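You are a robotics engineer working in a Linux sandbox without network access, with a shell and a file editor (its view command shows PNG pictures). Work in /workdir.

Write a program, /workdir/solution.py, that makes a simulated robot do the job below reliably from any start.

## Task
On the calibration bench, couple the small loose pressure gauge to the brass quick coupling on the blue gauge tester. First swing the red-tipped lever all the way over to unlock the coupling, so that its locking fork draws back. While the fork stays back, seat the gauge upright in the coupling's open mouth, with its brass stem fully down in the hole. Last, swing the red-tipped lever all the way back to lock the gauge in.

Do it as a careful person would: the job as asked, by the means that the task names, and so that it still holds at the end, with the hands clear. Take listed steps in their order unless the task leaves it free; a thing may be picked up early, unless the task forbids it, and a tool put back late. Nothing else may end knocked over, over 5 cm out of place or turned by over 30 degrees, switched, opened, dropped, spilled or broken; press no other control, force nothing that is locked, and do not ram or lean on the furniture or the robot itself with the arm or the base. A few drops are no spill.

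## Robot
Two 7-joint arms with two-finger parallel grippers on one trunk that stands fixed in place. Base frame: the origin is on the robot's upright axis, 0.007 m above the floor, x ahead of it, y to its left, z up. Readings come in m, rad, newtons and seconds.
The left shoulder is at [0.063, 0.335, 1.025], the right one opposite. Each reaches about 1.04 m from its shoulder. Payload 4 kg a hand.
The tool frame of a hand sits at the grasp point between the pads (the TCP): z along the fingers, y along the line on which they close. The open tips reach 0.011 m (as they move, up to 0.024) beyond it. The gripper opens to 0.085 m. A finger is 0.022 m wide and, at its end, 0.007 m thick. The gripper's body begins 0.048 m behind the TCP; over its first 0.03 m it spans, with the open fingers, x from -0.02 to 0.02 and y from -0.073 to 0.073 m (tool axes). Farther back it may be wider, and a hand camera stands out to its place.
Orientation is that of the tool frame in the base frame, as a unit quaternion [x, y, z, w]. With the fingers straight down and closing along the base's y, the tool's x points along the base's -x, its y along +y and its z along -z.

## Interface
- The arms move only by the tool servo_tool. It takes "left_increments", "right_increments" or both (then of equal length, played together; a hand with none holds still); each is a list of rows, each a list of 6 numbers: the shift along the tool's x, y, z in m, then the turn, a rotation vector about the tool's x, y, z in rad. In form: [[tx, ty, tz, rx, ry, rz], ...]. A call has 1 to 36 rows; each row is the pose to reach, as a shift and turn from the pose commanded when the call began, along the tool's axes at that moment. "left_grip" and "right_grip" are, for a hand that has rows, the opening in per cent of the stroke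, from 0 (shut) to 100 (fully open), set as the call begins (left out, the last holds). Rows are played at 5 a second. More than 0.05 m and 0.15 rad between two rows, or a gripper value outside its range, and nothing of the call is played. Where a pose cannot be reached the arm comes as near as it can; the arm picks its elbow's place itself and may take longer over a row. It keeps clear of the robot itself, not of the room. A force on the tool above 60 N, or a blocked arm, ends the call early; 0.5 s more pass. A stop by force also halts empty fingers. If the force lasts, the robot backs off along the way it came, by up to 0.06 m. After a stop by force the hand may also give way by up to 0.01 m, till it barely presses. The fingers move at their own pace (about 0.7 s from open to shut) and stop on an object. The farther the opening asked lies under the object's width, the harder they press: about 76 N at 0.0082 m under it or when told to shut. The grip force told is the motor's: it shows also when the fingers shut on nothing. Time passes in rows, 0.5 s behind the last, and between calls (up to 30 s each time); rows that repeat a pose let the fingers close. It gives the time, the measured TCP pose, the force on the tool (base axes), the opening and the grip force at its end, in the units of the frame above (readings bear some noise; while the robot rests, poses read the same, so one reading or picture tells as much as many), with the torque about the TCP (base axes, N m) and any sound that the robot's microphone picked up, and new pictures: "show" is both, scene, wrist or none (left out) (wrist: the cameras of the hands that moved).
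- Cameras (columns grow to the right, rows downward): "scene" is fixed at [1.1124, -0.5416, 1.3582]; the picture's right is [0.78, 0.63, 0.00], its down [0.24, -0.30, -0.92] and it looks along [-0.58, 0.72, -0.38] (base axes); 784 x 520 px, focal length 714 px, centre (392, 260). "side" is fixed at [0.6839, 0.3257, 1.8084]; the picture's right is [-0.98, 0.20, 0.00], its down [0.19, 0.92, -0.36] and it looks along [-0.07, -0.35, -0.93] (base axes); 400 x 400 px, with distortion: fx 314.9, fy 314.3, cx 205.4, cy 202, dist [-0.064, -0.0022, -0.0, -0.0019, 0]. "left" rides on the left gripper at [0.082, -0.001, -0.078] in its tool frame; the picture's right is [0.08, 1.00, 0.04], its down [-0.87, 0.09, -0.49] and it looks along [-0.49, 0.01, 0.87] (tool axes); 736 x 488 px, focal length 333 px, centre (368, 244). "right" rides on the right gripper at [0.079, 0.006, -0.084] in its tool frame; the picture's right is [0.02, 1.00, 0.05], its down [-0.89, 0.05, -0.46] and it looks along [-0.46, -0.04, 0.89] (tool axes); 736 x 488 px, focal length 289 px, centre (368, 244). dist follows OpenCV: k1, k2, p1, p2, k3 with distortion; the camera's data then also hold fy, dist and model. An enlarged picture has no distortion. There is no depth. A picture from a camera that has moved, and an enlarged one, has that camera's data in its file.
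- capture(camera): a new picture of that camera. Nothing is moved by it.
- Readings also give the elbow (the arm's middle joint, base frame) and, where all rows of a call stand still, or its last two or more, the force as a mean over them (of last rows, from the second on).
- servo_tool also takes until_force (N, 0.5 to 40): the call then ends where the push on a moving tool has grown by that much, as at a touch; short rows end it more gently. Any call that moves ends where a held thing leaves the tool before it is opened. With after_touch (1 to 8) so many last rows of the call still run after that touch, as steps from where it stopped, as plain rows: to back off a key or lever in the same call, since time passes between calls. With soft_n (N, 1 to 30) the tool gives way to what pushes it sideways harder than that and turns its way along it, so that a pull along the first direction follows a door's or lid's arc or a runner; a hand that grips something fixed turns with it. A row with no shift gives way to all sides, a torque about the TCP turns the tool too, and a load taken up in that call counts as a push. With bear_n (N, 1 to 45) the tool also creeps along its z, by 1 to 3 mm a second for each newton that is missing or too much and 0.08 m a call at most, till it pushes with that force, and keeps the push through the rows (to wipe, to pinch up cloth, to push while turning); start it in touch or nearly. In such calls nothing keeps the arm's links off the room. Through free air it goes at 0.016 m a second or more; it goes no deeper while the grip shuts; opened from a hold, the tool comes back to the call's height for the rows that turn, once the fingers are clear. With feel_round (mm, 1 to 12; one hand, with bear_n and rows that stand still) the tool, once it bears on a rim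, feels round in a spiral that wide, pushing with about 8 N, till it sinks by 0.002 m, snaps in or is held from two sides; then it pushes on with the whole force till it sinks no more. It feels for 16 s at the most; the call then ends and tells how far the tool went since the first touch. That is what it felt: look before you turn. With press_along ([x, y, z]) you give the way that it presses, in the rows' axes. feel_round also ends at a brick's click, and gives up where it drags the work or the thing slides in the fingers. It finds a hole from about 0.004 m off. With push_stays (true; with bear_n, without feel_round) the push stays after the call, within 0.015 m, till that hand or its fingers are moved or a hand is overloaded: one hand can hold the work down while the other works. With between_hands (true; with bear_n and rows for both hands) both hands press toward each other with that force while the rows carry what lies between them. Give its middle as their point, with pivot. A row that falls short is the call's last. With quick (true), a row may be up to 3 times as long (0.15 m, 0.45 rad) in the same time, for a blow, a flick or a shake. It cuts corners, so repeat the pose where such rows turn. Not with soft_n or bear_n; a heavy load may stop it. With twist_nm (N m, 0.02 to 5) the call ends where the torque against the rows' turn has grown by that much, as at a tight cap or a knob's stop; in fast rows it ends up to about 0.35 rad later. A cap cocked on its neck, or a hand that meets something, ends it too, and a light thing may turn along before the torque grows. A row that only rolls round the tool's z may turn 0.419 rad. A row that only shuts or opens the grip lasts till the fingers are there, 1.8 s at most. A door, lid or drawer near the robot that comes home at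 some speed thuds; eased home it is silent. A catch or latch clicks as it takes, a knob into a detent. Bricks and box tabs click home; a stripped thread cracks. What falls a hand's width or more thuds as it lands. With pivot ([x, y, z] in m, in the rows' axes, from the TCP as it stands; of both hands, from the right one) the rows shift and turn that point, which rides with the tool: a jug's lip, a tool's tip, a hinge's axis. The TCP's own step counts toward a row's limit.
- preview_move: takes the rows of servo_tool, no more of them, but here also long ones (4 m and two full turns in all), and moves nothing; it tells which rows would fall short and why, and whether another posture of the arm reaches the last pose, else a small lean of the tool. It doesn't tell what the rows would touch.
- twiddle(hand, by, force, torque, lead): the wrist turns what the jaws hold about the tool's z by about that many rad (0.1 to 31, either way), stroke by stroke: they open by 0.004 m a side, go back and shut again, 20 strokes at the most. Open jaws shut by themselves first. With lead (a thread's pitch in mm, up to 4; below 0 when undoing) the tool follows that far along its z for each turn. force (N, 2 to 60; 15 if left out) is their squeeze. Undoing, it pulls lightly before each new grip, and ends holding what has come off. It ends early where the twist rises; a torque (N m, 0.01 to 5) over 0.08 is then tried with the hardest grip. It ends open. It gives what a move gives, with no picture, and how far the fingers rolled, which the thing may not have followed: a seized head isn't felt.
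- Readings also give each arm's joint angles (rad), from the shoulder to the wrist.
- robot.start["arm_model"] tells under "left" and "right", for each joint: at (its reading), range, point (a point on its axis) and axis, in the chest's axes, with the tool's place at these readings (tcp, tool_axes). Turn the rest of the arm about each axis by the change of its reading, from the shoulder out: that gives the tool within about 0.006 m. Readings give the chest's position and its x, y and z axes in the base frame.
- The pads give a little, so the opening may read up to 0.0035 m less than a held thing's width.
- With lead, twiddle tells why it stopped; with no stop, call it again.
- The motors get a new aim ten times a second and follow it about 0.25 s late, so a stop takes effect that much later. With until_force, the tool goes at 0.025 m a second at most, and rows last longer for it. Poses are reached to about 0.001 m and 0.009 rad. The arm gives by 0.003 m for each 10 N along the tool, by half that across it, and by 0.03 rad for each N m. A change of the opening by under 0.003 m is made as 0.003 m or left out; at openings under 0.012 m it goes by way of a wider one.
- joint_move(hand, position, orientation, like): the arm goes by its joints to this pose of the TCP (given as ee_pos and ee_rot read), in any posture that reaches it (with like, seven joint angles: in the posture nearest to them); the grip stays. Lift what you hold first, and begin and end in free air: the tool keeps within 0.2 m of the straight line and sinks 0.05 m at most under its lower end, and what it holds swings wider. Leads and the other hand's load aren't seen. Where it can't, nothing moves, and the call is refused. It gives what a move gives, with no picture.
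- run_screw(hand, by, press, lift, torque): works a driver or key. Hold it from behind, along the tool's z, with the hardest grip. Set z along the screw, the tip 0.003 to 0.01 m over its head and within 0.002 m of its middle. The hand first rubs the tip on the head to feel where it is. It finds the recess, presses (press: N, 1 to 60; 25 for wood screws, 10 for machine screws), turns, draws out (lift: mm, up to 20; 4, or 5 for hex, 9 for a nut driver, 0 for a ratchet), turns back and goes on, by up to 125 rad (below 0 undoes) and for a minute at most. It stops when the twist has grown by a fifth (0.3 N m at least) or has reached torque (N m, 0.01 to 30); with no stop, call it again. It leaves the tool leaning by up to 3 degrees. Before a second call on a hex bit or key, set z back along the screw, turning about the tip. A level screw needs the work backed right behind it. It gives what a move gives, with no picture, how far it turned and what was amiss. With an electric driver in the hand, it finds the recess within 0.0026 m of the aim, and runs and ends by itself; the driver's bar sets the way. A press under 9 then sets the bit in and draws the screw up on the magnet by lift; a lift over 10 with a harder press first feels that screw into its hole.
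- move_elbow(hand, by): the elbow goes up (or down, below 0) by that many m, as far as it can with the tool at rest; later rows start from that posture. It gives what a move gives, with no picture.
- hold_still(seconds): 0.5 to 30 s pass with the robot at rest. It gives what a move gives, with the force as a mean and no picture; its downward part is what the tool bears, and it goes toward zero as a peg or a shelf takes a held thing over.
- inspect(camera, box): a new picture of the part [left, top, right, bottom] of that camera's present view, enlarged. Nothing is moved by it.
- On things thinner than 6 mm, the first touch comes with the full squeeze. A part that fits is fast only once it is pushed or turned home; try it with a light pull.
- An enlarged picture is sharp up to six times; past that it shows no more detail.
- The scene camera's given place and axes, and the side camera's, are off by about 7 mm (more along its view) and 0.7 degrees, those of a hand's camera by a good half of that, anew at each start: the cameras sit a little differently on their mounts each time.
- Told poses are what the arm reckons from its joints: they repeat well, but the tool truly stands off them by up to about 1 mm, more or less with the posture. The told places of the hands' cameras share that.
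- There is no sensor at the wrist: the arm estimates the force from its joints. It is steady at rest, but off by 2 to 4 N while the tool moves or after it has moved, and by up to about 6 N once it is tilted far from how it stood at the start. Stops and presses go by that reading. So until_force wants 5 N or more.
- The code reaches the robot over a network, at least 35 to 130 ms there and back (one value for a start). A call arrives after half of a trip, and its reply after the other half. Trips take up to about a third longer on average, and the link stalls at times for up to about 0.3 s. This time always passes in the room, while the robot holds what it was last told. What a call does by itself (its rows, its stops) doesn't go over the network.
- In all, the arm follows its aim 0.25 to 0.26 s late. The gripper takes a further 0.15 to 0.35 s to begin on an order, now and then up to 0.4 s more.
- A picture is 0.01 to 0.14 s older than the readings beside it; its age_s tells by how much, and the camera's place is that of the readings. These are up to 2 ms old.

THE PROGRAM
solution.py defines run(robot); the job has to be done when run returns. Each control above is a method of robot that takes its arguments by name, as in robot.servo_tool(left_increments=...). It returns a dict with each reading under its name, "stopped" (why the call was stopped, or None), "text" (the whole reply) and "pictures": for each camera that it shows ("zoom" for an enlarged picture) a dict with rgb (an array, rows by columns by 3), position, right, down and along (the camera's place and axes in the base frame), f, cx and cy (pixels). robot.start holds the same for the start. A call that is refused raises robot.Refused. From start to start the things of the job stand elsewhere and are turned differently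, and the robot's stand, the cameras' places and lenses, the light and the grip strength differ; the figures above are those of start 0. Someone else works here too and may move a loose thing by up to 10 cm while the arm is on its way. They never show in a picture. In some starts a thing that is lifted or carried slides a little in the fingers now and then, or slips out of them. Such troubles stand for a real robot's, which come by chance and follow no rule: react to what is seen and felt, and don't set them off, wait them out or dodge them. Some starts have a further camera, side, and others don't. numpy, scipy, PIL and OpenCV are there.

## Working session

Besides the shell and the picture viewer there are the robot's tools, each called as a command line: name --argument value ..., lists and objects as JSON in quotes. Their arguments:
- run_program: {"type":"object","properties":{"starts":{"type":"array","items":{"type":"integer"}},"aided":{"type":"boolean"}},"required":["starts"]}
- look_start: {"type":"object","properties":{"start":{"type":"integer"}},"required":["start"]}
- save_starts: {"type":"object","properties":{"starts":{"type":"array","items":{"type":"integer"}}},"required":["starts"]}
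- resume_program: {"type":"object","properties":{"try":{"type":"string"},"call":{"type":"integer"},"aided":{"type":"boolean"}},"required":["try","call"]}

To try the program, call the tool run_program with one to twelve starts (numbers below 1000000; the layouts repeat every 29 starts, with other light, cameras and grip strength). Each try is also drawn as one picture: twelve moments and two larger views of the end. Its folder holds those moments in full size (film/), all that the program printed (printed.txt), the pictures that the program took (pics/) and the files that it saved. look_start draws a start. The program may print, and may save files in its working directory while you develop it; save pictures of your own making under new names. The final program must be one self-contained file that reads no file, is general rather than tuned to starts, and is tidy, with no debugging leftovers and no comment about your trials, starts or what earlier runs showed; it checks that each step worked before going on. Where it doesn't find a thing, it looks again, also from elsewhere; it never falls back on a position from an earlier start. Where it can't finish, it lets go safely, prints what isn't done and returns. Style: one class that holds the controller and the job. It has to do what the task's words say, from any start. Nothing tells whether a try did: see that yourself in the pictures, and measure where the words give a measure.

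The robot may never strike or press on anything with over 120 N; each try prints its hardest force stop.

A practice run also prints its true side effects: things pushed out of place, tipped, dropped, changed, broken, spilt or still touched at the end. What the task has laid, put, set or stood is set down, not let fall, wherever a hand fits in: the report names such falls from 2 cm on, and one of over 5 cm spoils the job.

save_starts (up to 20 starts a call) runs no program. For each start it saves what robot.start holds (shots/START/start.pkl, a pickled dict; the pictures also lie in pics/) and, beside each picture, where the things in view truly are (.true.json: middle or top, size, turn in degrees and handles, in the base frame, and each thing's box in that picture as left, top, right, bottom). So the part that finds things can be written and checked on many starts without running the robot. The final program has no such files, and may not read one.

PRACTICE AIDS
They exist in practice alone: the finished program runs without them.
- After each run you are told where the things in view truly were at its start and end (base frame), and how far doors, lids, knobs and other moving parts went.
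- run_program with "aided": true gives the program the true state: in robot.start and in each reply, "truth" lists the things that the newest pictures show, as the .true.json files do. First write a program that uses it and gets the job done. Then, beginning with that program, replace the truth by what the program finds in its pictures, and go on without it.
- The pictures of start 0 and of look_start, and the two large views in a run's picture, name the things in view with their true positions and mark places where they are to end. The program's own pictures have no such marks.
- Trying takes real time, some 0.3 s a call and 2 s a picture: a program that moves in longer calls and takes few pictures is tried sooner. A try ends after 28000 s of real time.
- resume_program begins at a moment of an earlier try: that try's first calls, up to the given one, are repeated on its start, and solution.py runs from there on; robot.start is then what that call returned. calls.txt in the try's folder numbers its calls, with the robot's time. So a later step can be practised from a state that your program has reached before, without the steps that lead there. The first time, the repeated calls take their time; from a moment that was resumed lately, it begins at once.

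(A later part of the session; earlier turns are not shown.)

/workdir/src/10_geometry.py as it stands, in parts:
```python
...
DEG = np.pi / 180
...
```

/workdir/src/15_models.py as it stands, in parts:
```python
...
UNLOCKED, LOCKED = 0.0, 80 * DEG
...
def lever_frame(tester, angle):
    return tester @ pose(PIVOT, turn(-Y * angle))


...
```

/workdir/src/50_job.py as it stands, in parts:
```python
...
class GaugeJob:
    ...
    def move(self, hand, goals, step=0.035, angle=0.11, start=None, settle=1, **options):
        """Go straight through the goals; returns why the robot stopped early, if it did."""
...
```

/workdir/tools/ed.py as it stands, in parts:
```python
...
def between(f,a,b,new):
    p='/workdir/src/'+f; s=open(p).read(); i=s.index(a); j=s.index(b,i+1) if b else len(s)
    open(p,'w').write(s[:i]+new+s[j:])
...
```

```bash
cd /workdir; for r in runs/028_start* runs/022_start*; do echo == $r; grep -E "feel|stroke|STOP" $r/notes.txt | cut -c1-120; done | head -230
```

```text
== runs/028_start34
91/48 stroke right 80.0 52.0 cost 6.3 (az -1 tilt 90 roll -15)
116/60   feel 52.2 aim 52.0 true 53.0 F [1.3 0.7 -1.3] M [-0.5 0.3 0.2]
120/62 stroke left 52.2 24.2 cost 5.6 (az -4 tilt 92 roll 0)
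164/78   feel 24.1 aim 24.2 true 25.4 F [-0.5 0.5 -3.0] M [-0.2 -0.7 -0.4]
168/80 stroke right 24.1 0 cost 1.6 (az 10 tilt 93 roll -6)
196/94   feel 0.314 aim 0 true 1.3 F [4.1 2.8 2.5] M [-0.4 0.3 0.5]
196/95   feel -1.0 aim -2.0 true -0 F [-0.7 0.7 2.6] M [-0.2 -0.1 0.1]
197/96   feel -1.3 aim -4.0 true -0 F [-8.4 -3.0 1.9] M [-0.7 -0.3 0.2]
198/97   feel -1.6 aim -6.0 true -0 F [-14.9 -4.8 2.7] M [-1.0 -0.2 0.1]
== runs/028_start40
88/51 stroke right 80.0 40.0 cost 5.3 (az 3 tilt 80 roll 0)
125/65   feel 40.8 aim 40.0 true 41.7 F [-1.2 -2.1 3.6] M [-0.2 0.4 0.3]
130/67 stroke right 40.8 0 cost 1.4 (az 3 tilt 91 roll -0)
165/80   feel 0.483 aim 0 true 1.3 F [0.3 -2.9 4.6] M [-0.1 0.3 -0.2]
166/81   feel -0.916 aim -2.0 true -0 F [-1.7 -3.6 1.5] M [0.1 -0.2 0.3]
166/82   feel -1.3 aim -4.0 true -0 F [-5.7 -4.7 1.8] M [-0.3 -0.1 -0.1]
167/83   feel -1.8 aim -6.0 true -0 F [-10.6 -6.8 2.9] M [0.0 -0.3 -0.0]
242/127 STOP stopped in row 24 (left hand): the force on the tool changed by as muc [1.5 -0.4 0.9]
291/149 stroke right 0 28.0 cost 4.2 (az 33 tilt 50 roll 0)
327/162   feel 28.0 aim 28.0 true 27.9 F [3.4 -2.1 -0.6] M [0.1 0.5 0.6]
332/164 stroke right 28.0 80.0 cost 2.9 (az 3 tilt 38 roll 0)
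347/172   feel 78.7 aim 80.0 true 78.1 F [3.3 -3.0 -2.9] M [0.5 0.1 -0.1]
348/173   feel 80.6 aim 82.0 true 80.0 F [2.9 -2.5 -1.4] M [0.4 -0.0 -0.0]
348/174   feel 81.0 aim 84.0 true 80.0 F [4.9 -4.2 -2.1] M [0.2 0.3 0.1]
349/175   feel 81.7 aim 86.0 true 80.0 F [5.5 -3.3 -1.9] M [-0.0 0.2 0.1]
== runs/028_start41
104/54 stroke right 80.0 40.0 cost 5.6 (az 6 tilt 90 roll 0)
139/67   feel 41.5 aim 40.0 true 42.2 F [-6.9 3.2 2.1] M [-0.3 -0.8 0.4]
143/69 stroke left 41.5 0 cost 1.9 (az 6 tilt 81 roll -0)
182/84   feel 0.331 aim 0 true 0.9 F [-1.2 -2.4 2.9] M [0.1 -0.2 -0.0]
183/85   feel -0.775 aim -2.0 true -0 F [-6.4 -0.9 0.6] M [0.2 -0.7 -0.0]
184/86   feel -1.7 aim -4.0 true -0 F [-9.8 -0.2 0.7] M [0.2 -0.7 0.1]
185/87   feel -2.3 aim -6.0 true -0 F [-11.2 0.5 1.4] M [0.1 -0.6 -0.0]
186/88   feel -2.9 aim -8.0 true -0 F [-14.4 1.6 1.6] M [0.1 -0.4 -0.0]
263/131 STOP stopped in row 23 (left hand): the force on the tool changed by as muc [0.5 -2.9 1.2]
303/148 stroke right 0 28.0 cost 5.2 (az 21 tilt 60 roll 0)
329/161   feel 27.3 aim 28.0 true 27.2 F [-3.7 1.7 3.2] M [0.6 -0.7 -0.0]
333/163 stroke left 27.3 80.0 cost 4.0 (az 6 tilt 37 roll 0)
372/178   feel 77.8 aim 80.0 true 75.5 F [3.5 -0.4 -0.2] M [0.6 -0.7 0.4]
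373/179   feel 80.0 aim 82.0 true 77.5 F [2.7 -1.3 -1.6] M [0.8 -0.8 0.1]
373/180   feel 82.1 aim 84.0 true 79.7 F [2.1 -0.7 -2.2] M [0.2 -0.9 0.1]
374/181   feel 82.8 aim 86.0 true 80.0 F [5.0 -1.5 -1.2] M [0.9 -0.4 -0.0]
375/182   feel 83.2 aim 88.0 true 80.0 F [5.6 -0.7 -2.3] M [0.6 -0.5 -0.1]
376/183   feel 83.7 aim 90.0 true 80.0 F [6.3 -0.5 -0.2] M [0.1 -0.6 -0.2]
== runs/028_start42
75/46 stroke right 80.0 52.0 cost 6.7 (az -2 tilt 90 roll -0)
98/57   feel 52.1 aim 52.0 true 52.3 F [2.2 -2.4 -1.5] M [0.5 0.1 0.6]
102/59 stroke right 52.1 24.1 cost 4.9 (az -2 tilt 92 roll 0)
117/67   feel 23.4 aim 24.1 true 24.6 F [3.3 7.4 -2.4] M [-0.6 -0.4 -0.5]
122/69 stroke right 23.4 0 cost 1.0 (az -2 tilt 93 roll 0)
136/77   feel -0.306 aim 0 true 2.2 F [2.6 -0.3 -2.8] M [-0.0 -0.1 0.7]
137/78   feel -2.7 aim -2.0 true 0.1 F [2.1 0.4 -0.9] M [-0.7 0.2 -1.2]
138/79   feel -2.9 aim -4.0 true -0 F [-9.3 -4.1 -2.6] M [-0.1 -1.3 0.1]
138/80   feel -2.9 aim -6.0 true -0 F [-17.0 -6.6 -2.8] M [-0.3 -1.2 -0.5]
218/125 STOP stopped in row 24 (right hand): the force on the tool changed by as mu [2.2 1.1 3.9]
256/148 stroke right 1.0 21.0 cost 9.0 (az 43 tilt 61 roll -1)
294/161   feel 21.6 aim 21.0 true 20.3 F [0.5 1.9 2.7] M [-0.6 0.3 -0.9]
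298/163 stroke right 21.6 49.6 cost 5.6 (az 9 tilt 61 roll -6)
325/176   feel 49.2 aim 49.6 true 47.9 F [1.6 0.1 2.3] M [0.6 0.3 0.7]
330/178 stroke right 49.2 80.0 cost 3.2 (az -2 tilt 59 roll -0)
359/192   feel 79.8 aim 80.0 true 78.6 F [2.2 -3.2 1.9] M [0.2 -0.0 0.1]
360/193   feel 81.2 aim 82.0 true 80.0 F [0.9 0.1 0.6] M [-1.8 -0.0 0.2]
360/194   feel 81.5 aim 84.0 true 80.0 F [3.9 0.3 1.2] M [-1.2 0.5 0.0]
361/195   feel 82.2 aim 86.0 true 80.0 F [6.1 0.7 0.4] M [-1.2 0.5 0.1]
== runs/028_start49
80/47 stroke right 80.0 60.0 cost 7.1 (az -0 tilt 50 roll -0)
117/60   feel 60.5 aim 60.0 true 60.5 F [0.1 -0.9 -0.9] M [0.6 -0.3 0.2]
121/62 stroke right 60.5 32.5 cost 5.8 (az -0 tilt 60 roll -0)
135/69   feel 33.9 aim 32.5 true 34.7 F [-4.4 -2.6 -1.4] M [0.4 -0.5 0.4]
139/71 stroke right 33.9 0 cost 0.567 (az 10 tilt 73 roll -9)
158/80   feel 0.476 aim 0 true 1.5 F [-4.3 -0.6 -0.3] M [-0.1 -0.4 0.2]
159/81   feel -0.905 aim -2.0 true -0 F [-8.5 -2.0 0.7] M [-0.4 -0.4 -0.7]
160/82   feel -1.5 aim -4.0 true -0 F [-9.2 -3.0 -0.0] M [-0.5 -0.6 -0.1]
160/83   feel -2.1 aim -6.0 true -0 F [-14.2 -4.7 0.9] M [-0.5 -0.5 0.1]
242/134 STOP stopped in row 22 (right hand): the force on the tool changed by as mu [-3.9 -1.1 1.1]
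278/152 stroke right 0 28.0 cost 5.2 (az 45 tilt 50 roll -0)
292/159   feel 27.9 aim 28.0 true 28.3 F [-4.5 -2.1 1.7] M [-0.2 -0.2 -0.3]
296/161 stroke right 27.9 47.9 cost 5.1 (az 6 tilt 47 roll -9)
333/175   feel 46.7 aim 47.9 true 46.7 F [-0.3 -0.4 0.6] M [-0.0 -0.3 -0.2]
337/177 stroke right 46.7 80.0 cost 2.5 (az -0 tilt 37 roll -0)
361/189   feel 78.4 aim 80.0 true 78.8 F [0.7 0.1 3.4] M [-0.4 -0.8 -0.3]
362/190   feel 79.9 aim 82.0 true 80.0 F [3.0 -0.3 4.5] M [0.6 -0.3 -0.1]
362/191   feel 80.2 aim 84.0 true 80.0 F [6.1 0.2 3.1] M [-0.3 0.0 0.1]
363/192   feel 80.8 aim 86.0 true 80.0 F [6.4 -0.1 4.9] M [0.0 -0.6 0.1]
== runs/028_start52
84/47 stroke right 80.0 40.0 cost 6.3 (az -2 tilt 80 roll -15)
122/62   feel 41.7 aim 40.0 true 41.7 F [-1.0 2.9 -0.7] M [-0.4 0.3 0.0]
127/64 stroke right 41.7 0 cost 1.5 (az -2 tilt 92 roll -0)
142/72   feel 0.45 aim 0 true 0.8 F [0.4 1.3 1.5] M [-0.1 0.1 0.2]
143/73   feel -0.278 aim -2.0 true -0 F [-1.7 1.3 0.1] M [0.1 -0.2 -0.1]
143/74   feel -0.58 aim -4.0 true -0 F [-4.0 0.0 0.1] M [-0.0 -0.2 -0.3]
144/75   feel -1.3 aim -6.0 true -0 F [-10.6 -3.6 1.0] M [0.3 -0.3 -0.3]
145/76   feel -1.7 aim -8.0 true -0 F [-14.6 -3.0 1.9] M [-0.0 -0.3 -0.2]
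146/77   feel -2.1 aim -10.0 true -0 F [-18.5 -4.6 2.7] M [0.5 -0.3 0.3]
220/122 STOP stopped in row 22 (left hand): the force on the tool changed by as muc [-2.2 -3.4 1.9]
257/139 stroke right 0 28.0 cost 4.2 (az 13 tilt 50 roll -0)
281/151   feel 27.2 aim 28.0 true 27.5 F [3.2 -0.3 2.0] M [0.2 -0.1 -0.1]
286/153 stroke right 27.2 80.0 cost 4.0 (az -2 tilt 37 roll -0)
322/167   feel 77.0 aim 80.0 true 77.7 F [5.6 -4.1 -3.3] M [0.6 -0.1 -0.1]
322/168   feel 79.1 aim 82.0 true 79.7 F [3.5 -2.8 -0.8] M [0.3 -0.3 -0.1]
323/169   feel 79.9 aim 84.0 true 80.0 F [6.8 -4.5 0.2] M [0.7 0.2 -0.0]
324/170   feel 80.5 aim 86.0 true 80.0 F [8.2 -2.7 -3.0] M [0.2 0.3 0.2]
324/171   feel 81.2 aim 88.0 true 80.0 F [8.8 -1.0 -5.4] M [-0.6 -0.2 0.1]
== runs/028_start56
87/48 stroke right 80.0 52.0 cost 5.6 (az 5 tilt 90 roll 0)
127/62   feel 55.0 aim 52.0 true 57.1 F [-2.6 1.3 1.2] M [-0.3 0.4 0.2]
132/64 stroke right 55.0 27.0 cost 5.2 (az 5 tilt 95 roll -0)
148/72   feel 26.9 aim 27.0 true 29.6 F [1.5 0.9 2.8] M [0.2 0.1 0.4]
152/74 stroke right 26.9 0 cost 1.8 (az 18 tilt 86 roll -7)
166/81   feel -0.132 aim 0 true 3.1 F [1.7 2.3 0.3] M [-0.5 -0.0 0.0]
167/82   feel -2.0 aim -2.0 true 1.0 F [-1.0 1.3 2.7] M [-0.6 0.2 -0.4]
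168/83   feel -3.2 aim -4.0 true -0 F [-5.8 -1.8 2.1] M [-0.3 -0.1 0.1]
168/84   feel -3.5 aim -6.0 true -0 F [-7.2 -1.7 2.0] M [-0.3 -0.1 0.1]
169/85   feel -3.9 aim -8.0 true -0 F [-14.2 -4.7 2.4] M [-0.7 0.0 0.1]
256/132 STOP stopped in row 24 (left hand): the force on the tool changed by as muc [1.5 1.4 0.5]
281/147 stroke right 0 20.0 cost 5.5 (az 35 tilt 70 roll 0)
308/160   feel 19.9 aim 20.0 true 19.7 F [1.7 -0.7 0.4] M [-0.1 0.2 -0.4]
312/162 stroke right 19.9 47.9 cost 5.2 (az 5 tilt 70 roll 0)
328/170   feel 47.8 aim 47.9 true 47.0 F [0.5 -3.1 0.8] M [0.3 0.4 0.4]
332/172 stroke right 47.8 80.0 cost 2.7 (az 5 tilt 58 roll -0)
347/180   feel 78.2 aim 80.0 true 76.2 F [3.0 -3.9 -2.6] M [0.6 0.2 -0.1]
348/181   feel 80.5 aim 82.0 true 78.2 F [2.4 -3.5 0.2] M [0.4 -0.0 -0.2]
349/182   feel 82.4 aim 84.0 true 80.0 F [4.2 -5.3 0.8] M [0.7 0.3 -0.1]
350/183   feel 82.8 aim 86.0 true 80.0 F [4.3 -3.9 -0.6] M [0.6 0.3 -0.2]
350/184   feel 83.3 aim 88.0 true 80.0 F [5.8 -3.9 1.2] M [0.2 0.3 -0.3]
== runs/028_start57
81/46 stroke right 79.0 39.0 cost 5.2 (az -4 tilt 89 roll -0)
103/57   feel 39.6 aim 39.0 true 41.6 F [0.7 -1.3 2.8] M [-0.7 -0.0 0.3]
107/59 stroke right 39.6 0 cost 2.0 (az 7 tilt 89 roll -9)
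144/72   feel 1.5 aim 0 true 4.2 F [-2.4 0.8 3.4] M [-1.0 -0.1 -0.5]
145/73   feel -0.592 aim -2.0 true 2.2 F [-1.6 -0.8 3.9] M [-0.7 0.2 -0.7]
146/74   feel -2.9 aim -4.0 true 0.1 F [-3.4 0.0 2.0] M [-0.3 -0.1 -0.7]
146/75   feel -3.2 aim -6.0 true -0 F [-9.3 -2.3 3.4] M [-0.8 -0.3 -0.3]
147/76   feel -3.8 aim -8.0 true -0 F [-12.1 -3.9 1.6] M [-0.7 -0.5 0.1]
199/110 STOP stopped in row 24 (right hand): the force on the tool changed by as mu [1.7 0.3 0.6]
258/132 stroke right 0 40.0 cost 5.7 (az 26 tilt 50 roll 0)
275/140   feel 39.7 aim 40.0 true 39.4 F [-0.3 1.6 0.1] M [-0.5 -0.1 -0.2]
279/142 stroke right 39.7 80.0 cost 1.9 (az -4 tilt 50 roll -0)
294/150   feel 79.0 aim 80.0 true 78.0 F [2.7 0.8 -1.7] M [-0.3 0.2 -0.3]
294/151   feel 80.7 aim 82.0 true 79.9 F [2.1 1.3 2.2] M [0.2 -0.1 -0.0]
295/152   feel 81.1 aim 84.0 true 80.0 F [4.8 2.0 2.2] M [-0.4 0.2 -0.2]
296/153   feel 81.9 aim 86.0 true 80.0 F [6.2 0.6 -1.0] M [0.8 0.4 0.1]
297/154   feel 82.3 aim 88.0 true 80.0 F [6.7 0.4 1.5] M [0.9 0.0 0.3]
297/155   feel 83.2 aim 90.0 true 80.0 F [8.9 2.6 2.0] M [-0.2 0.4 -0.1]
298/156   feel 83.4 aim 92.0 true 80.0 F [7.3 0.6 -0.3] M [-0.2 0.1 -0.6]
299/157   feel 82.7 aim 94.0 true 77.5 F [16.6 -9.1 6.2] M [0.7 3.7 0.8]
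302/158   feel 83.3 aim 96.0 true 77.8 F [15.6 2.3 8.9] M [0.5 0.1 0.2]
303/159 STOP stopped in row 1 (right hand): the force on the tool passed its limit  [5.7 0.3 7.1]
303/159   feel 75.4 aim 98.0 true 67.0 F [8.3 0.7 -3.7] M [-0.5 -0.5 0.3]
330/173 stroke right 67.0 80.0 cost 1.6 (az -4 tilt 57 roll 0)
346/181   feel 79.7 aim 80.0 true 79.8 F [0.2 -1.4 -0.5] M [0.9 -0.2 -0.0]
347/182   feel 80.1 aim 82.0 true 80.0 F [2.3 -0.1 -1.5] M [0.4 0.3 0.3]
347/183   feel 80.8 aim 84.0 true 80.0 F [4.5 1.4 -1.9] M [-0.3 -0.2 0.1]
348/184   feel 81.3 aim 86.0 true 80.0 F [6.6 1.1 -1.7] M [0.1 0.3 0.0]
349/185   feel 81.8 aim 88.0 true 80.0 F [5.2 0.7 -0.4] M [-0.2 0.1 0.2]
== runs/022_start18
72/47 stroke right 80.0 40.0 cost 7.1 (az -36 tilt 70 roll 16)
97/58   feel 41.8 aim 40.0 true 41.8 F [-4.2 -1.7 -1.0] M [0.2 0.4 0.1]
101/60 stroke right 41.8 0 cost 1.2 (az -23 tilt 69 roll -21)
135/73   feel 0.934 aim 0 true 1.7 F [1.8 2.3 0.3] M [-0.0 0.2 0.2]
136/74   feel -0.923 aim -2.0 true 0 F [-1.1 2.5 0.4] M [-0.3 0.1 -0.0]
136/75   feel -1.2 aim -4.0 true -0 F [-2.3 1.5 1.0] M [-0.3 -0.1 -0.0]
137/76   feel -1.5 aim -6.0 true -0 F [-5.3 0.9 1.7] M [-1.0 -0.1 -0.0]
214/116 STOP stopped in row 24 (right hand): the force on the tool changed by as mu [1.7 -0.7 -0.2]
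240/131 stroke right 0 40.0 cost 4.2 (az -9 tilt 30 roll 0)
258/140   feel 39.2 aim 40.0 true 39.2 F [3.4 0.6 0.7] M [0.4 0.4 -0.3]
262/142 stroke right 39.2 80.0 cost 3.3 (az -33 tilt 30 roll 19)
290/155   feel 78.2 aim 80.0 true 78.2 F [3.2 2.5 -1.9] M [0.1 0.4 -0.4]
290/156   feel 80.2 aim 82.0 true 80.0 F [3.1 1.9 -1.4] M [0.1 0.5 -0.2]
291/157   feel 80.4 aim 84.0 true 80.0 F [6.6 3.2 -2.9] M [-0.2 0.7 -0.3]
292/158   feel 81.1 aim 86.0 true 80.0 F [8.0 2.5 -2.3] M [-0.1 0.6 -0.2]
== runs/022_start19
76/46 stroke right 80.0 40.0 cost 5.5 (az -4 tilt 90 roll -0)
126/63   feel 40.7 aim 40.0 true 40.6 F [-0.5 0.9 2.8] M [-1.1 -0.2 -0.7]
130/65 stroke right 40.7 0 cost 1.4 (az -4 tilt 91 roll -0)
166/78   feel 0.261 aim 0 true 0.8 F [-4.2 3.1 1.6] M [-0.6 -0.3 -1.4]
167/79   feel -0.782 aim -2.0 true 0 F [-9.2 -4.0 1.1] M [0.1 -0.2 1.0]
168/80   feel -1.0 aim -4.0 true -0 F [-15.6 -6.5 -0.2] M [0.3 -1.0 0.8]
168/81   feel -1.3 aim -6.0 true -0 F [-21.9 -7.3 -1.4] M [-0.0 -1.9 -0.0]
246/122 STOP stopped in row 24 (left hand): the force on the tool changed by as muc [-0.9 0.2 2.0]
284/138 stroke right 1.0 29.0 cost 4.2 (az 25 tilt 51 roll -1)
309/150   feel 29.5 aim 29.0 true 28.6 F [-1.8 2.6 3.2] M [-1.2 -0.1 -1.2]
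313/152 stroke right 29.5 80.0 cost 3.4 (az -4 tilt 40 roll -0)
329/160   feel 79.9 aim 80.0 true 79.1 F [1.0 0.2 2.2] M [0.9 -0.1 -0.1]
329/161   feel 81.0 aim 82.0 true 80.0 F [2.6 -0.8 3.0] M [0.9 0.3 -0.2]
330/162   feel 81.3 aim 84.0 true 80.0 F [6.8 0.7 2.8] M [-0.9 0.5 -0.3]
331/163   feel 81.9 aim 86.0 true 80.0 F [8.2 3.2 1.9] M [-1.2 0.6 -0.4]
== runs/022_start23
88/48 stroke right 80.0 40.0 cost 5.8 (az -2 tilt 80 roll 0)
124/64   feel 42.1 aim 40.0 true 42.7 F [-3.5 -0.1 2.5] M [-0.3 0.5 0.3]
128/66 stroke right 42.1 0 cost 1.4 (az -2 tilt 92 roll 0)
144/74   feel 0.17 aim 0 true 0.1 F [-1.3 -1.3 2.2] M [0.0 0.2 0.1]
145/75   feel -0.264 aim -2.0 true -0 F [-7.7 -3.8 0.5] M [0.1 -0.3 0.1]
146/76   feel -0.733 aim -4.0 true -0 F [-11.4 -4.7 0.4] M [-0.1 0.0 0.4]
206/106 STOP stopped in row 6 (left hand): the arm was blocked; the commanded pose  [1.8 4.1 0.5]
238/127 STOP stopped in row 24 (left hand): the force on the tool changed by as muc [3.0 3.2 1.2]
272/142 stroke right 0 28.0 cost 4.2 (az 28 tilt 50 roll 0)
297/154   feel 27.7 aim 28.0 true 27.6 F [0.8 -3.9 -0.2] M [0.8 0.2 0.4]
301/156 stroke right 27.7 80.0 cost 3.4 (az -2 tilt 38 roll -0)
317/164   feel 77.8 aim 80.0 true 76.8 F [3.6 -4.8 2.0] M [0.9 0.1 0.1]
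317/165   feel 80.0 aim 82.0 true 78.9 F [4.9 -5.6 2.4] M [1.0 0.2 0.5]
318/166   feel 81.1 aim 84.0 true 80.0 F [6.5 -5.6 0.6] M [0.4 0.3 0.2]
319/167   feel 81.8 aim 86.0 true 80.0 F [9.3 -3.1 1.1] M [0.3 0.4 0.2]
320/168   feel 82.3 aim 88.0 true 80.0 F [9.4 -4.6 3.0] M [0.6 0.2 0.1]
321/169   feel 83.0 aim 90.0 true 80.0 F [11.2 -3.2 0.4] M [0.5 0.4 0.1]
321/170   feel 83.2 aim 92.0 true 80.0 F [16.3 -6.7 6.2] M [1.2 2.2 0.5]
322/171   feel 82.8 aim 94.0 true 79.4 F [19.4 -4.9 6.5] M [-0.2 1.9 0.2]
327/173 STOP stopped in row 6 (right hand): the arm was blocked; the commanded pose [-0.6 -4.6 2.4]
== runs/022_start24
108/60 stroke left 80.0 52.0 cost 6.8 (az 39 tilt 40 roll 0)
128/70   feel 53.0 aim 52.0 true 52.6 F [-0.7 -2.9 -0.3] M [0.4 -0.3 -0.1]
132/72 stroke left 53.0 0 cost 3.6 (az 39 tilt 53 roll -0)
146/80   feel 3.1 aim 0 true 3.5 F [-5.1 -0.2 2.1] M [-0.2 0.3 0.2]
147/81   feel 0.639 aim -2.0 true 1.0 F [-5.0 -0.1 0.9] M [-0.3 0.4 0.1]
148/82   feel -0.568 aim -4.0 true -0 F [-6.6 -0.4 0.7] M [-0.0 0.4 0.1]
149/83   feel -1.1 aim -6.0 true -0 F [-9.4 -0.9 0.5] M [-0.2 0.5 -0.1]
150/84   feel -1.6 aim -8.0 true -0 F [-12.2 -0.6 -1.1] M [-0.1 0.5 0.0]
214/123 STOP stopped in row 23 (left hand): the force on the tool changed by as muc [-1.7 1.8 1.8]
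253/139 stroke left 3.0 31.0 cost 8.3 (az 95 tilt 32 roll -5)
276/150   feel 30.4 aim 31.0 true 29.6 F [-1.8 3.8 3.0] M [-0.1 0.4 0.3]
281/152 stroke right 30.4 58.4 cost 6.4 (az 39 tilt 70 roll 0)
306/164   feel 57.9 aim 58.4 true 57.6 F [5.0 -1.3 -1.9] M [-0.0 0.6 0.1]
310/166 stroke right 57.9 80.0 cost 2.9 (az 39 tilt 68 roll -0)
340/180   feel 77.0 aim 80.0 true 76.6 F [6.7 1.3 -0.4] M [-0.3 0.5 -0.1]
340/181   feel 79.1 aim 82.0 true 78.8 F [6.9 1.5 -0.6] M [-0.5 0.6 0.1]
341/182   feel 80.4 aim 84.0 true 80.0 F [8.1 2.0 -1.3] M [0.0 0.7 0.1]
342/183   feel 81.1 aim 86.0 true 80.0 F [9.5 1.7 -0.7] M [-0.5 0.7 0.0]
343/184   feel 81.8 aim 88.0 true 80.0 F [11.1 2.3 -1.2] M [0.1 0.6 0.0]
343/185   feel 82.2 aim 90.0 true 80.0 F [11.9 1.7 -1.6] M [0.2 0.6 0.2]
```

```bash
cd /workdir/tools; cat > /tmp/e.py <<'EOF'
from ed import *
between(J,'''        nudge = lever_frame(self.tester, end)[:3, 0]''','''            stopped = self.move(hand, aims[-1:], start=aims[-2], settle=0)''','''        nudge = np.sign(end - LOCKED / 2) * 2 * DEG
        while to_stop and not stopped and len(felt) < 6:
            aims.append(lever_frame(self.tester, end + nudge * len(felt)) @ hold)
''')
EOF
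cat ed.py; python3 - < /tmp/e.py; cd ..; grep -n "def stroke" -A28 src/50_job.py
```

```text
def sub(f,a,b,n=1):
    p='/workdir/src/'+f; s=open(p).read()
    assert s.count(a)>=1, ('missing',a)
    assert n!=1 or s.count(a)==1, ('multiple',a)
    open(p,'w').write(s.replace(a,b))
def between(f,a,b,new):
    p='/workdir/src/'+f; s=open(p).read(); i=s.index(a); j=s.index(b,i+1) if b else len(s)
    open(p,'w').write(s[:i]+new+s[j:])
G,M,V,F,P,J='10_geometry.py','15_models.py','20_vision.py','30_finders.py','40_planning.py','50_job.py'
125:    def stroke(self, hand, grip, end, to_stop):
126-        """Grip the lever, turn it to `end` or on to its stop, and let go; tells whether it followed."""
127-        lever = lever_frame(self.tester, self.lever)
128-        if not self.take_hold(hand, grip, lever, LEVER, "lever"):
129-            return False
130-        hold = inverse(lever) @ self.tool(hand)
131-
132-        def felt_angle():
133-            x, _, z = apply(inverse(self.tester) @ self.tool(hand) @ inverse(hold), Z * TIP_RADIUS) - PIVOT
134-            return np.arctan2(-x, z)
135-
136-        aims = [lever_frame(self.tester, angle) @ hold for angle in np.linspace(self.lever, end, 18)]
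137-        stopped = self.move(hand, aims, settle=0)
138-        felt = [felt_angle()]
139-        note_lever(self, hand, felt, end)  #DBG
140-        nudge = np.sign(end - LOCKED / 2) * 2 * DEG
141-        while to_stop and not stopped and len(felt) < 6:
142-            aims.append(lever_frame(self.tester, end + nudge * len(felt)) @ hold)
143-            stopped = self.move(hand, aims[-1:], start=aims[-2], settle=0)
144-            felt.append(felt_angle())
145-            note_lever(self, hand, felt, end)  #DBG
146-            if len(felt) > 2 and abs(felt[-1] - felt[-3]) < 2.2 * DEG:
147-                break  # the lever no longer follows: it is at its stop
148-        self.lever = felt[-1]
149-        self.let_go(hand, grip, "lever")
150-        return abs(self.lever - end) < 10 * DEG
151-
152-    # ------------------------------------------------------------ the gauge
153-
```

```bash
cd /workdir; sed -n 134,150p src/50_job.py; cat build.py; python3 build.py && python3 -c "import ast;ast.parse(open('solution.py').read())" && tail -5 solution.py; wc -l solution.py
```

```text
            return np.arctan2(-x, z)

        aims = [lever_frame(self.tester, angle) @ hold for angle in np.linspace(self.lever, end, 18)]
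        stopped = self.move(hand, aims, settle=0)
        felt = [felt_angle()]
        note_lever(self, hand, felt, end)  #DBG
        nudge = np.sign(end - LOCKED / 2) * 2 * DEG
        while to_stop and not stopped and len(felt) < 6:
            aims.append(lever_frame(self.tester, end + nudge * len(felt)) @ hold)
            stopped = self.move(hand, aims[-1:], start=aims[-2], settle=0)
            felt.append(felt_angle())
            note_lever(self, hand, felt, end)  #DBG
            if len(felt) > 2 and abs(felt[-1] - felt[-3]) < 2.2 * DEG:
                break  # the lever no longer follows: it is at its stop
        self.lever = felt[-1]
        self.let_go(hand, grip, "lever")
        return abs(self.lever - end) < 10 * DEG
import glob,sys
src=''.join(open(f).read() for f in sorted(glob.glob('/workdir/src/*.py')))
if 'final' in sys.argv:
    src=''.join(l for l in src.splitlines(True) if '#DBG' not in l)
else:
    src+=open('/workdir/dev/dbg.py').read()
    for f in sys.argv[1:]: src+=open(f).read()
open('/workdir/solution.py','w').write(src); compile(src,'solution.py','exec'); print(len(src.splitlines()),'lines')
1625 lines
_run = run
def run(robot):
    try: _run(robot)
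    except Exception:
        traceback.print_exc(); note(traceback.format_exc()); save_log(); raise
1625 solution.py
```

run_program --starts '[200,201,202,203,204,205,206,207,208,209]' --aided true

```text
start 200: the program ran to its end; ended at 351 s after 173 calls; force stops 0; side effects: none; picture: runs/030_start200/film.png
truly, at the start (base frame, m): gauge comparator port lock middle [0.8, 0.067, 0.942], turned to 80.0 degrees (shut 0.0, open 80.0); pressure gauge middle [0.797, -0.026, 0.902], turned -52.0 degrees; gauge comparator test port top [0.83, 0.124, 0.951], turned -88.0 degrees; gauge comparator screw pump middle [0.572, 0.214, 0.994], turned to -0.0 degrees (shut 0.0, open 3600.0); temperature probe middle [0.654, -0.159, 0.929], turned -84.0 degrees; temperature probe middle [0.645, -0.274, 0.929], turned -125.0 degrees; gauge comparator vent valve middle [0.706, 0.329, 0.919], turned to 0.0 degrees (shut 0.0, open 90.0); temperature probe middle [0.694, -0.235, 0.929], turned -102.0 degrees
truly, at the end (base frame, m): gauge comparator port lock middle [0.8, 0.067, 0.942], turned to 80.0 degrees (shut 0.0, open 80.0); pressure gauge middle [0.831, 0.124, 1.002], turned -17.0 degrees; gauge comparator test port top [0.83, 0.124, 0.951], turned -88.0 degrees; temperature probe middle [0.645, -0.274, 0.929], turned -125.0 degrees; gauge comparator screw pump middle [0.572, 0.214, 0.994], turned to -0.0 degrees (shut 0.0, open 3600.0); temperature probe middle [0.694, -0.235, 0.929], turned -102.0 degrees; temperature probe middle [0.654, -0.159, 0.929], turned -84.0 degrees
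truly, parts that move: gauge comparator port lock turns from 0 (shut) to 80 (open) degrees: 80 at the start, -0 to 80 on the way, 80 at the end; gauge comparator screw pump turns from 0 (shut) to 3600 (open) degrees: -0 at the start, -0 to -0 on the way, -0 at the end; gauge comparator vent valve turns from 0 (shut) to 90 (open) degrees: 0 at the start, 0 to 0 on the way, 0 at the end; dry block calibrator power switch turns from 0 (shut) to 56 (open) degrees: -0 at the start, -0 to -0 on the way, -0 at the end; dry block calibrator heat knob turns from 0 (shut) to 120 (open) degrees: 0 at the start, 0 to 0 on the way, 0 at the end; gauge comparator locking fork slides from 0 (shut) to 18 (open) mm: 18 at the start, -0 to 18 on the way, 18 at the end; calibration bench gauges drawer slides from 0 (shut) to 326 (open) mm: 37.9 at the start, 37.9 to 37.9 on the way, 37.9 at the end; calibration bench sensors drawer slides from 0 (shut) to 326 (open) mm: 0 at the start, 0 to 0 on the way, 0 at the end

start 201: the program ran to its end; ended at 413 s after 205 calls; force stops 0; side effects: none; picture: runs/030_start201/film.png
truly, at the start (base frame, m): gauge comparator port lock middle [0.875, 0.077, 0.943], turned to 80.0 degrees (shut 0.0, open 80.0); pressure gauge middle [0.921, -0.102, 0.903], turned -40.0 degrees; gauge comparator test port top [0.903, 0.136, 0.952], turned -85.0 degrees; gauge comparator screw pump middle [0.641, 0.215, 0.995], turned to -0.0 degrees (shut 0.0, open 3600.0); temperature probe middle [0.777, -0.18, 0.93], turned -61.0 degrees; temperature probe middle [0.783, -0.246, 0.93], turned -104.0 degrees; temperature probe middle [0.769, -0.326, 0.93], turned -85.0 degrees
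truly, at the end (base frame, m): gauge comparator port lock middle [0.875, 0.077, 0.943], turned to 80.0 degrees (shut 0.0, open 80.0); pressure gauge middle [0.902, 0.136, 1.003], turned 5.0 degrees; gauge comparator test port top [0.903, 0.136, 0.952], turned -85.0 degrees; gauge comparator screw pump middle [0.641, 0.215, 0.995], turned to -0.0 degrees (shut 0.0, open 3600.0); temperature probe middle [0.769, -0.326, 0.93], turned -85.0 degrees
truly, parts that move: gauge comparator port lock turns from 0 (shut) to 80 (open) degrees: 80 at the start, -0 to 80 on the way, 80 at the end; gauge comparator screw pump turns from 0 (shut) to 3600 (open) degrees: -0 at the start, -0 to -0 on the way, -0 at the end; dry block calibrator power switch turns from 0 (shut) to 56 (open) degrees: -0 at the start, -0 to -0 on the way, -0 at the end; dry block calibrator heat knob turns from 0 (shut) to 120 (open) degrees: 0 at the start, 0 to 0 on the way, 0 at the end; gauge comparator locking fork slides from 0 (shut) to 18 (open) mm: 18 at the start, -0 to 18 on the way, 18 at the end; calibration bench gauges drawer slides from 0 (shut) to 326 (open) mm: 0 at the start, 0 to 0 on the way, 0 at the end; gauge comparator vent valve turns from 0 (shut) to 90 (open) degrees: 0 at the start, 0 to 0 on the way, 0 at the end; calibration bench sensors drawer slides from 0 (shut) to 326 (open) mm: 45.1 at the start, 45.1 to 45.1 on the way, 45.1 at the end

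start 202: the program ran to its end; ended at 397 s after 198 calls; force stops 0; side effects: none; picture: runs/030_start202/film.png
truly, at the start (base frame, m): gauge comparator port lock middle [0.892, -0.089, 0.933], turned to 80.0 degrees (shut 0.0, open 80.0); pressure gauge middle [0.927, -0.222, 0.893], turned 136.0 degrees; gauge comparator test port top [0.929, -0.036, 0.942], turned -94.0 degrees; temperature probe middle [0.714, -0.28, 0.92], turned -79.0 degrees; gauge comparator screw pump middle [0.682, 0.084, 0.984], turned to -0.0 degrees (shut 0.0, open 3600.0); temperature probe middle [0.702, -0.403, 0.92], turned -109.0 degrees
truly, at the end (base frame, m): gauge comparator port lock middle [0.892, -0.089, 0.933], turned to 80.0 degrees (shut 0.0, open 80.0); pressure gauge middle [0.929, -0.035, 0.993], turned 115.0 degrees; gauge comparator test port top [0.929, -0.036, 0.942], turned -94.0 degrees; temperature probe middle [0.702, -0.403, 0.92], turned -109.0 degrees; temperature probe middle [0.716, -0.5, 0.92], turned -100.0 degrees; temperature probe middle [0.714, -0.28, 0.92], turned -79.0 degrees
truly, parts that move: gauge comparator port lock turns from 0 (shut) to 80 (open) degrees: 80 at the start, -0 to 80 on the way, 80 at the end; gauge comparator screw pump turns from 0 (shut) to 3600 (open) degrees: -0 at the start, -0 to -0 on the way, -0 at the end; dry block calibrator power switch turns from 0 (shut) to 56 (open) degrees: -0 at the start, -0 to -0 on the way, -0 at the end; dry block calibrator heat knob turns from 0 (shut) to 120 (open) degrees: 0 at the start, 0 to 0 on the way, 0 at the end; gauge comparator locking fork slides from 0 (shut) to 18 (open) mm: 18 at the start, -0 to 18 on the way, 18 at the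 end; calibration bench gauges drawer slides from 0 (shut) to 326 (open) mm: 56 at the start, 56 to 56 on the way, 56 at the end; gauge comparator vent valve turns from 0 (shut) to 90 (open) degrees: 0 at the start, 0 to 0 on the way, 0 at the end; calibration bench sensors drawer slides from 0 (shut) to 326 (open) mm: 0 at the start, 0 to 0 on the way, 0 at the end

start 203: the program ran to its end; ended at 456 s after 224 calls; force stops 0; side effects: none; picture: runs/030_start203/film.png
truly, at the start (base frame, m): gauge comparator port lock middle [0.878, -0.002, 0.934], turned to 80.0 degrees (shut 0.0, open 80.0); pressure gauge middle [0.693, -0.002, 0.894], turned -176.0 degrees; gauge comparator test port top [0.909, 0.055, 0.943], turned -89.0 degrees; gauge comparator screw pump middle [0.652, 0.148, 0.985], turned to -0.0 degrees (shut 0.0, open 3600.0)
truly, at the end (base frame, m): gauge comparator port lock middle [0.878, -0.002, 0.934], turned to 80.0 degrees (shut 0.0, open 80.0); pressure gauge middle [0.909, 0.055, 0.994], turned 162.0 degrees; gauge comparator test port top [0.909, 0.055, 0.943], turned -89.0 degrees; temperature probe middle [0.732, -0.338, 0.921], turned -110.0 degrees; temperature probe middle [0.75, -0.454, 0.921], turned -111.0 degrees
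truly, parts that move: gauge comparator port lock turns from 0 (shut) to 80 (open) degrees: 80 at the start, -0 to 80 on the way, 80 at the end; gauge comparator screw pump turns from 0 (shut) to 3600 (open) degrees: -0 at the start, -0 to -0 on the way, -0 at the end; dry block calibrator power switch turns from 0 (shut) to 56 (open) degrees: -0 at the start, -0 to -0 on the way, -0 at the end; gauge comparator locking fork slides from 0 (shut) to 18 (open) mm: 18 at the start, -0 to 18 on the way, 18 at the end; dry block calibrator heat knob turns from 0 (shut) to 120 (open) degrees: 0 at the start, 0 to 0 on the way, 0 at the end; calibration bench gauges drawer slides from 0 (shut) to 326 (open) mm: 60 at the start, 60 to 60 on the way, 60 at the end; gauge comparator vent valve turns from 0 (shut) to 90 (open) degrees: 0 at the start, 0 to 0 on the way, 0 at the end; calibration bench sensors drawer slides from 0 (shut) to 326 (open) mm: 0 at the start, 0 to 0 on the way, 0 at the end

start 204: the program ran to its end; ended at 384 s after 191 calls; force stops 0; side effects: none; picture: runs/030_start204/film.png
truly, at the start (base frame, m): gauge comparator port lock middle [0.812, 0.179, 0.933], turned to 80.0 degrees (shut 0.0, open 80.0); pressure gauge middle [0.838, 0.128, 0.893], turned 21.0 degrees; gauge comparator test port top [0.841, 0.237, 0.942], turned -86.0 degrees; gauge comparator screw pump middle [0.58, 0.321, 0.984], turned to -0.0 degrees (shut 0.0, open 3600.0); temperature probe middle [0.691, -0.083, 0.92], turned -86.0 degrees; temperature probe middle [0.696, -0.153, 0.92], turned -86.0 degrees; temperature probe middle [0.7, -0.223, 0.92], turned -86.0 degrees
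truly, at the end (base frame, m): gauge comparator port lock middle [0.812, 0.179, 0.933], turned to 80.0 degrees (shut 0.0, open 80.0); pressure gauge middle [0.841, 0.238, 0.993], turned -6.0 degrees; gauge comparator test port top [0.841, 0.237, 0.942], turned -86.0 degrees; gauge comparator screw pump middle [0.58, 0.321, 0.984], turned to -0.0 degrees (shut 0.0, open 3600.0); temperature probe middle [0.7, -0.223, 0.92], turned -86.0 degrees
truly, parts that move: gauge comparator port lock turns from 0 (shut) to 80 (open) degrees: 80 at the start, 0 to 80 on the way, 80 at the end; gauge comparator screw pump turns from 0 (shut) to 3600 (open) degrees: -0 at the start, -0 to -0 on the way, -0 at the end; gauge comparator locking fork slides from 0 (shut) to 18 (open) mm: 18 at the start, 0 to 18 on the way, 18 at the end; gauge comparator vent valve turns from 0 (shut) to 90 (open) degrees: 0 at the start, 0 to 0 on the way, 0 at the end; dry block calibrator power switch turns from 0 (shut) to 56 (open) degrees: -0 at the start, -0 to -0 on the way, -0 at the end; dry block calibrator heat knob turns from 0 (shut) to 120 (open) degrees: 0 at the start, 0 to 0 on the way, 0 at the end; calibration bench gauges drawer slides from 0 (shut) to 326 (open) mm: 0 at the start, 0 to 0 on the way, 0 at the end; calibration bench sensors drawer slides from 0 (shut) to 326 (open) mm: 0 at the start, 0 to 0 on the way, 0 at the end

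start 205: the program ran to its end; ended at 408 s after 208 calls; force stops 0; side effects: none; picture: runs/030_start205/film.png
truly, at the start (base frame, m): gauge comparator port lock middle [0.855, -0.12, 0.934], turned to 80.0 degrees (shut 0.0, open 80.0); pressure gauge middle [0.714, -0.054, 0.894], turned -121.0 degrees; gauge comparator test port top [0.893, -0.068, 0.943], turned -96.0 degrees; gauge comparator screw pump middle [0.65, 0.058, 0.985], turned to -0.0 degrees (shut 0.0, open 3600.0); temperature probe middle [0.662, -0.35, 0.921], turned -117.0 degrees
truly, at the end (base frame, m): gauge comparator port lock middle [0.855, -0.12, 0.934], turned to 80.0 degrees (shut 0.0, open 80.0); pressure gauge middle [0.894, -0.068, 0.994], turned -135.0 degrees; gauge comparator test port top [0.893, -0.068, 0.943], turned -96.0 degrees; temperature probe middle [0.662, -0.35, 0.921], turned -117.0 degrees; temperature probe middle [0.692, -0.532, 0.921], turned -94.0 degrees; temperature probe middle [0.708, -0.393, 0.921], turned -141.0 degrees
truly, parts that move: gauge comparator port lock turns from 0 (shut) to 80 (open) degrees: 80 at the start, 0 to 80 on the way, 80 at the end; gauge comparator screw pump turns from 0 (shut) to 3600 (open) degrees: -0 at the start, -0 to -0 on the way, -0 at the end; dry block calibrator power switch turns from 0 (shut) to 56 (open) degrees: -0 at the start, -0 to -0 on the way, -0 at the end; dry block calibrator heat knob turns from 0 (shut) to 120 (open) degrees: 0 at the start, 0 to 0 on the way, 0 at the end; gauge comparator locking fork slides from 0 (shut) to 18 (open) mm: 18 at the start, 0 to 18 on the way, 18 at the end; calibration bench gauges drawer slides from 0 (shut) to 326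 (open) mm: 56 at the start, 56 to 56 on the way, 56 at the end; gauge comparator vent valve turns from 0 (shut) to 90 (open) degrees: 0 at the start, 0 to 0 on the way, 0 at the end; calibration bench sensors drawer slides from 0 (shut) to 326 (open) mm: 0 at the start, 0 to 0 on the way, 0 at the end

start 206: the program ran to its end; ended at 725 s after 387 calls; force stops 0; side effects: none; picture: runs/030_start206/film.png
truly, at the start (base frame, m): gauge comparator port lock middle [0.791, 0.083, 0.938], turned to 80.0 degrees (shut 0.0, open 80.0); pressure gauge middle [0.643, 0.063, 0.898], turned -79.0 degrees; gauge comparator test port top [0.819, 0.141, 0.947], turned -86.0 degrees; gauge comparator screw pump middle [0.558, 0.222, 0.989], turned to -0.0 degrees (shut 0.0, open 3600.0); temperature probe middle [0.672, -0.181, 0.925], turned -86.0 degrees; temperature probe middle [0.678, -0.251, 0.925], turned -86.0 degrees; temperature probe middle [0.683, -0.32, 0.925], turned -86.0 degrees
truly, at the end (base frame, m): gauge comparator port lock middle [0.791, 0.083, 0.938], turned to 80.0 degrees (shut 0.0, open 80.0); pressure gauge middle [0.819, 0.14, 0.998], turned -55.0 degrees; gauge comparator test port top [0.819, 0.141, 0.947], turned -86.0 degrees; temperature probe middle [0.683, -0.32, 0.925], turned -86.0 degrees; temperature probe middle [0.678, -0.251, 0.925], turned -86.0 degrees; gauge comparator screw pump middle [0.558, 0.222, 0.989], turned to -0.0 degrees (shut 0.0, open 3600.0); temperature probe middle [0.672, -0.181, 0.925], turned -86.0 degrees
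truly, parts that move: gauge comparator port lock turns from 0 (shut) to 80 (open) degrees: 80 at the start, -0 to 80 on the way, 80 at the end; gauge comparator screw pump turns from 0 (shut) to 3600 (open) degrees: -0 at the start, -0 to -0 on the way, -0 at the end; gauge comparator vent valve turns from 0 (shut) to 90 (open) degrees: 0 at the start, 0 to 0 on the way, 0 at the end; dry block calibrator power switch turns from 0 (shut) to 56 (open) degrees: -0 at the start, -0 to -0 on the way, -0 at the end; dry block calibrator heat knob turns from 0 (shut) to 120 (open) degrees: 0 at the start, 0 to 0 on the way, 0 at the end; gauge comparator locking fork slides from 0 (shut) to 18 (open) mm: 18 at the start, -0 to 18 on the way, 18 at the end; calibration bench gauges drawer slides from 0 (shut) to 326 (open) mm: 0 at the start, 0 to 0 on the way, 0 at the end; calibration bench sensors drawer slides from 0 (shut) to 326 (open) mm: 0 at the start, 0 to 0 on the way, 0 at the end

start 207: the program ran to its end; ended at 608 s after 325 calls; force stops 0; side effects: none; picture: runs/030_start207/film.png
truly, at the start (base frame, m): gauge comparator port lock middle [0.887, 0.018, 0.944], turned to 80.0 degrees (shut 0.0, open 80.0); pressure gauge middle [0.847, -0.135, 0.905], turned -41.0 degrees; gauge comparator test port top [0.914, 0.077, 0.954], turned -84.0 degrees; gauge comparator screw pump middle [0.651, 0.151, 0.996], turned to -0.0 degrees (shut 0.0, open 3600.0); temperature probe middle [0.761, -0.315, 0.932], turned -96.0 degrees; temperature probe middle [0.805, -0.229, 0.932], turned -86.0 degrees; gauge comparator vent valve middle [0.778, 0.275, 0.922], turned to 0.0 degrees (shut 0.0, open 90.0); temperature probe middle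 [0.768, -0.387, 0.932], turned -75.0 degrees
truly, at the end (base frame, m): gauge comparator port lock middle [0.887, 0.018, 0.944], turned to 80.0 degrees (shut 0.0, open 80.0); pressure gauge middle [0.915, 0.076, 1.005], turned 6.0 degrees; gauge comparator test port top [0.914, 0.077, 0.954], turned -84.0 degrees; temperature probe middle [0.768, -0.387, 0.932], turned -75.0 degrees; temperature probe middle [0.761, -0.315, 0.932], turned -96.0 degrees
truly, parts that move: gauge comparator port lock turns from 0 (shut) to 80 (open) degrees: 80 at the start, -0 to 80 on the way, 80 at the end; gauge comparator screw pump turns from 0 (shut) to 3600 (open) degrees: -0 at the start, -0 to -0 on the way, -0 at the end; gauge comparator vent valve turns from 0 (shut) to 90 (open) degrees: 0 at the start, 0 to 0 on the way, 0 at the end; dry block calibrator power switch turns from 0 (shut) to 56 (open) degrees: -0 at the start, -0 to -0 on the way, -0 at the end; gauge comparator locking fork slides from 0 (shut) to 18 (open) mm: 18 at the start, -0 to 18 on the way, 18 at the end; dry block calibrator heat knob turns from 0 (shut) to 120 (open) degrees: 0 at the start, 0 to 0 on the way, 0 at the end; calibration bench gauges drawer slides from 0 (shut) to 326 (open) mm: 61 at the start, 61 to 61 on the way, 61 at the end; calibration bench sensors drawer slides from 0 (shut) to 326 (open) mm: 0 at the start, 0 to 0 on the way, 0 at the end

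start 208: the program ran to its end; ended at 414 s after 201 calls; force stops 0; side effects: none; picture: runs/030_start208/film.png
truly, at the start (base frame, m): gauge comparator port lock middle [0.902, 0.056, 0.943], turned to 80.0 degrees (shut 0.0, open 80.0); pressure gauge middle [0.908, -0.093, 0.903], turned 143.0 degrees; gauge comparator test port top [0.939, 0.11, 0.952], turned -94.0 degrees; gauge comparator screw pump middle [0.691, 0.227, 0.994], turned to -0.0 degrees (shut 0.0, open 3600.0); temperature probe middle [0.714, -0.247, 0.93], turned -53.0 degrees; temperature probe middle [0.73, -0.145, 0.93], turned -93.0 degrees; temperature probe middle [0.743, -0.384, 0.93], turned -128.0 degrees
truly, at the end (base frame, m): gauge comparator port lock middle [0.902, 0.056, 0.943], turned to 80.0 degrees (shut 0.0, open 80.0); pressure gauge middle [0.939, 0.111, 1.003], turned 176.0 degrees; gauge comparator test port top [0.939, 0.11, 0.952], turned -94.0 degrees; temperature probe middle [0.743, -0.384, 0.93], turned -128.0 degrees; temperature probe middle [0.714, -0.247, 0.93], turned -53.0 degrees; gauge comparator screw pump middle [0.691, 0.227, 0.994], turned to -0.0 degrees (shut 0.0, open 3600.0)
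truly, parts that move: gauge comparator port lock turns from 0 (shut) to 80 (open) degrees: 80 at the start, -0 to 80 on the way, 80 at the end; gauge comparator screw pump turns from 0 (shut) to 3600 (open) degrees: -0 at the start, -0 to -0 on the way, -0 at the end; dry block calibrator power switch turns from 0 (shut) to 56 (open) degrees: -0 at the start, -0 to -0 on the way, -0 at the end; dry block calibrator heat knob turns from 0 (shut) to 120 (open) degrees: 0 at the start, 0 to 0 on the way, 0 at the end; gauge comparator locking fork slides from 0 (shut) to 18 (open) mm: 18 at the start, -0 to 18 on the way, 18 at the end; calibration bench gauges drawer slides from 0 (shut) to 326 (open) mm: 54.8 at the start, 54.8 to 54.8 on the way, 54.8 at the end; gauge comparator vent valve turns from 0 (shut) to 90 (open) degrees: 0 at the start, 0 to 0 on the way, 0 at the end; vibration calibrator power switch turns from 0 (shut) to 56 (open) degrees: -0 at the start, -0 to -0 on the way, -0 at the end

start 209: the program ran to its end; ended at 379 s after 182 calls; force stops 0; side effects: none; picture: runs/030_start209/film.png
truly, at the start (base frame, m): gauge comparator port lock middle [0.836, 0.06, 0.948], turned to 80.0 degrees (shut 0.0, open 80.0); pressure gauge middle [0.698, -0.056, 0.908], turned -92.0 degrees; gauge comparator test port top [0.865, 0.118, 0.957], turned -86.0 degrees; gauge comparator screw pump middle [0.605, 0.201, 1.0], turned to -0.0 degrees (shut 0.0, open 3600.0); gauge comparator vent valve middle [0.736, 0.32, 0.925], turned to 0.0 degrees (shut 0.0, open 90.0); temperature probe middle [0.716, -0.203, 0.935], turned -86.0 degrees
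truly, at the end (base frame, m): gauge comparator port lock middle [0.836, 0.06, 0.948], turned to 80.0 degrees (shut 0.0, open 80.0); pressure gauge middle [0.865, 0.118, 1.008], turned -116.0 degrees; gauge comparator test port top [0.865, 0.118, 0.957], turned -86.0 degrees; temperature probe middle [0.725, -0.342, 0.935], turned -86.0 degrees; temperature probe middle [0.72, -0.272, 0.935], turned -86.0 degrees; gauge comparator screw pump middle [0.605, 0.201, 1.0], turned to -0.0 degrees (shut 0.0, open 3600.0); temperature probe middle [0.716, -0.203, 0.935], turned -86.0 degrees
truly, parts that move: gauge comparator port lock turns from 0 (shut) to 80 (open) degrees: 80 at the start, -0 to 80 on the way, 80 at the end; gauge comparator screw pump turns from 0 (shut) to 3600 (open) degrees: -0 at the start, -0 to -0 on the way, -0 at the end; gauge comparator vent valve turns from 0 (shut) to 90 (open) degrees: 0 at the start, 0 to 0 on the way, 0 at the end; dry block calibrator power switch turns from 0 (shut) to 56 (open) degrees: -0 at the start, -0 to -0 on the way, -0 at the end; dry block calibrator heat knob turns from 0 (shut) to 120 (open) degrees: 0 at the start, 0 to 0 on the way, 0 at the end; gauge comparator locking fork slides from 0 (shut) to 18 (open) mm: 18 at the start, -0 to 18 on the way, 18 at the end; calibration bench gauges drawer slides from 0 (shut) to 326 (open) mm: 0 at the start, 0 to 0 on the way, 0 at the end; calibration bench sensors drawer slides from 0 (shut) to 326 (open) mm: 0 at the start, 0 to 0 on the way, 0 at the end
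```

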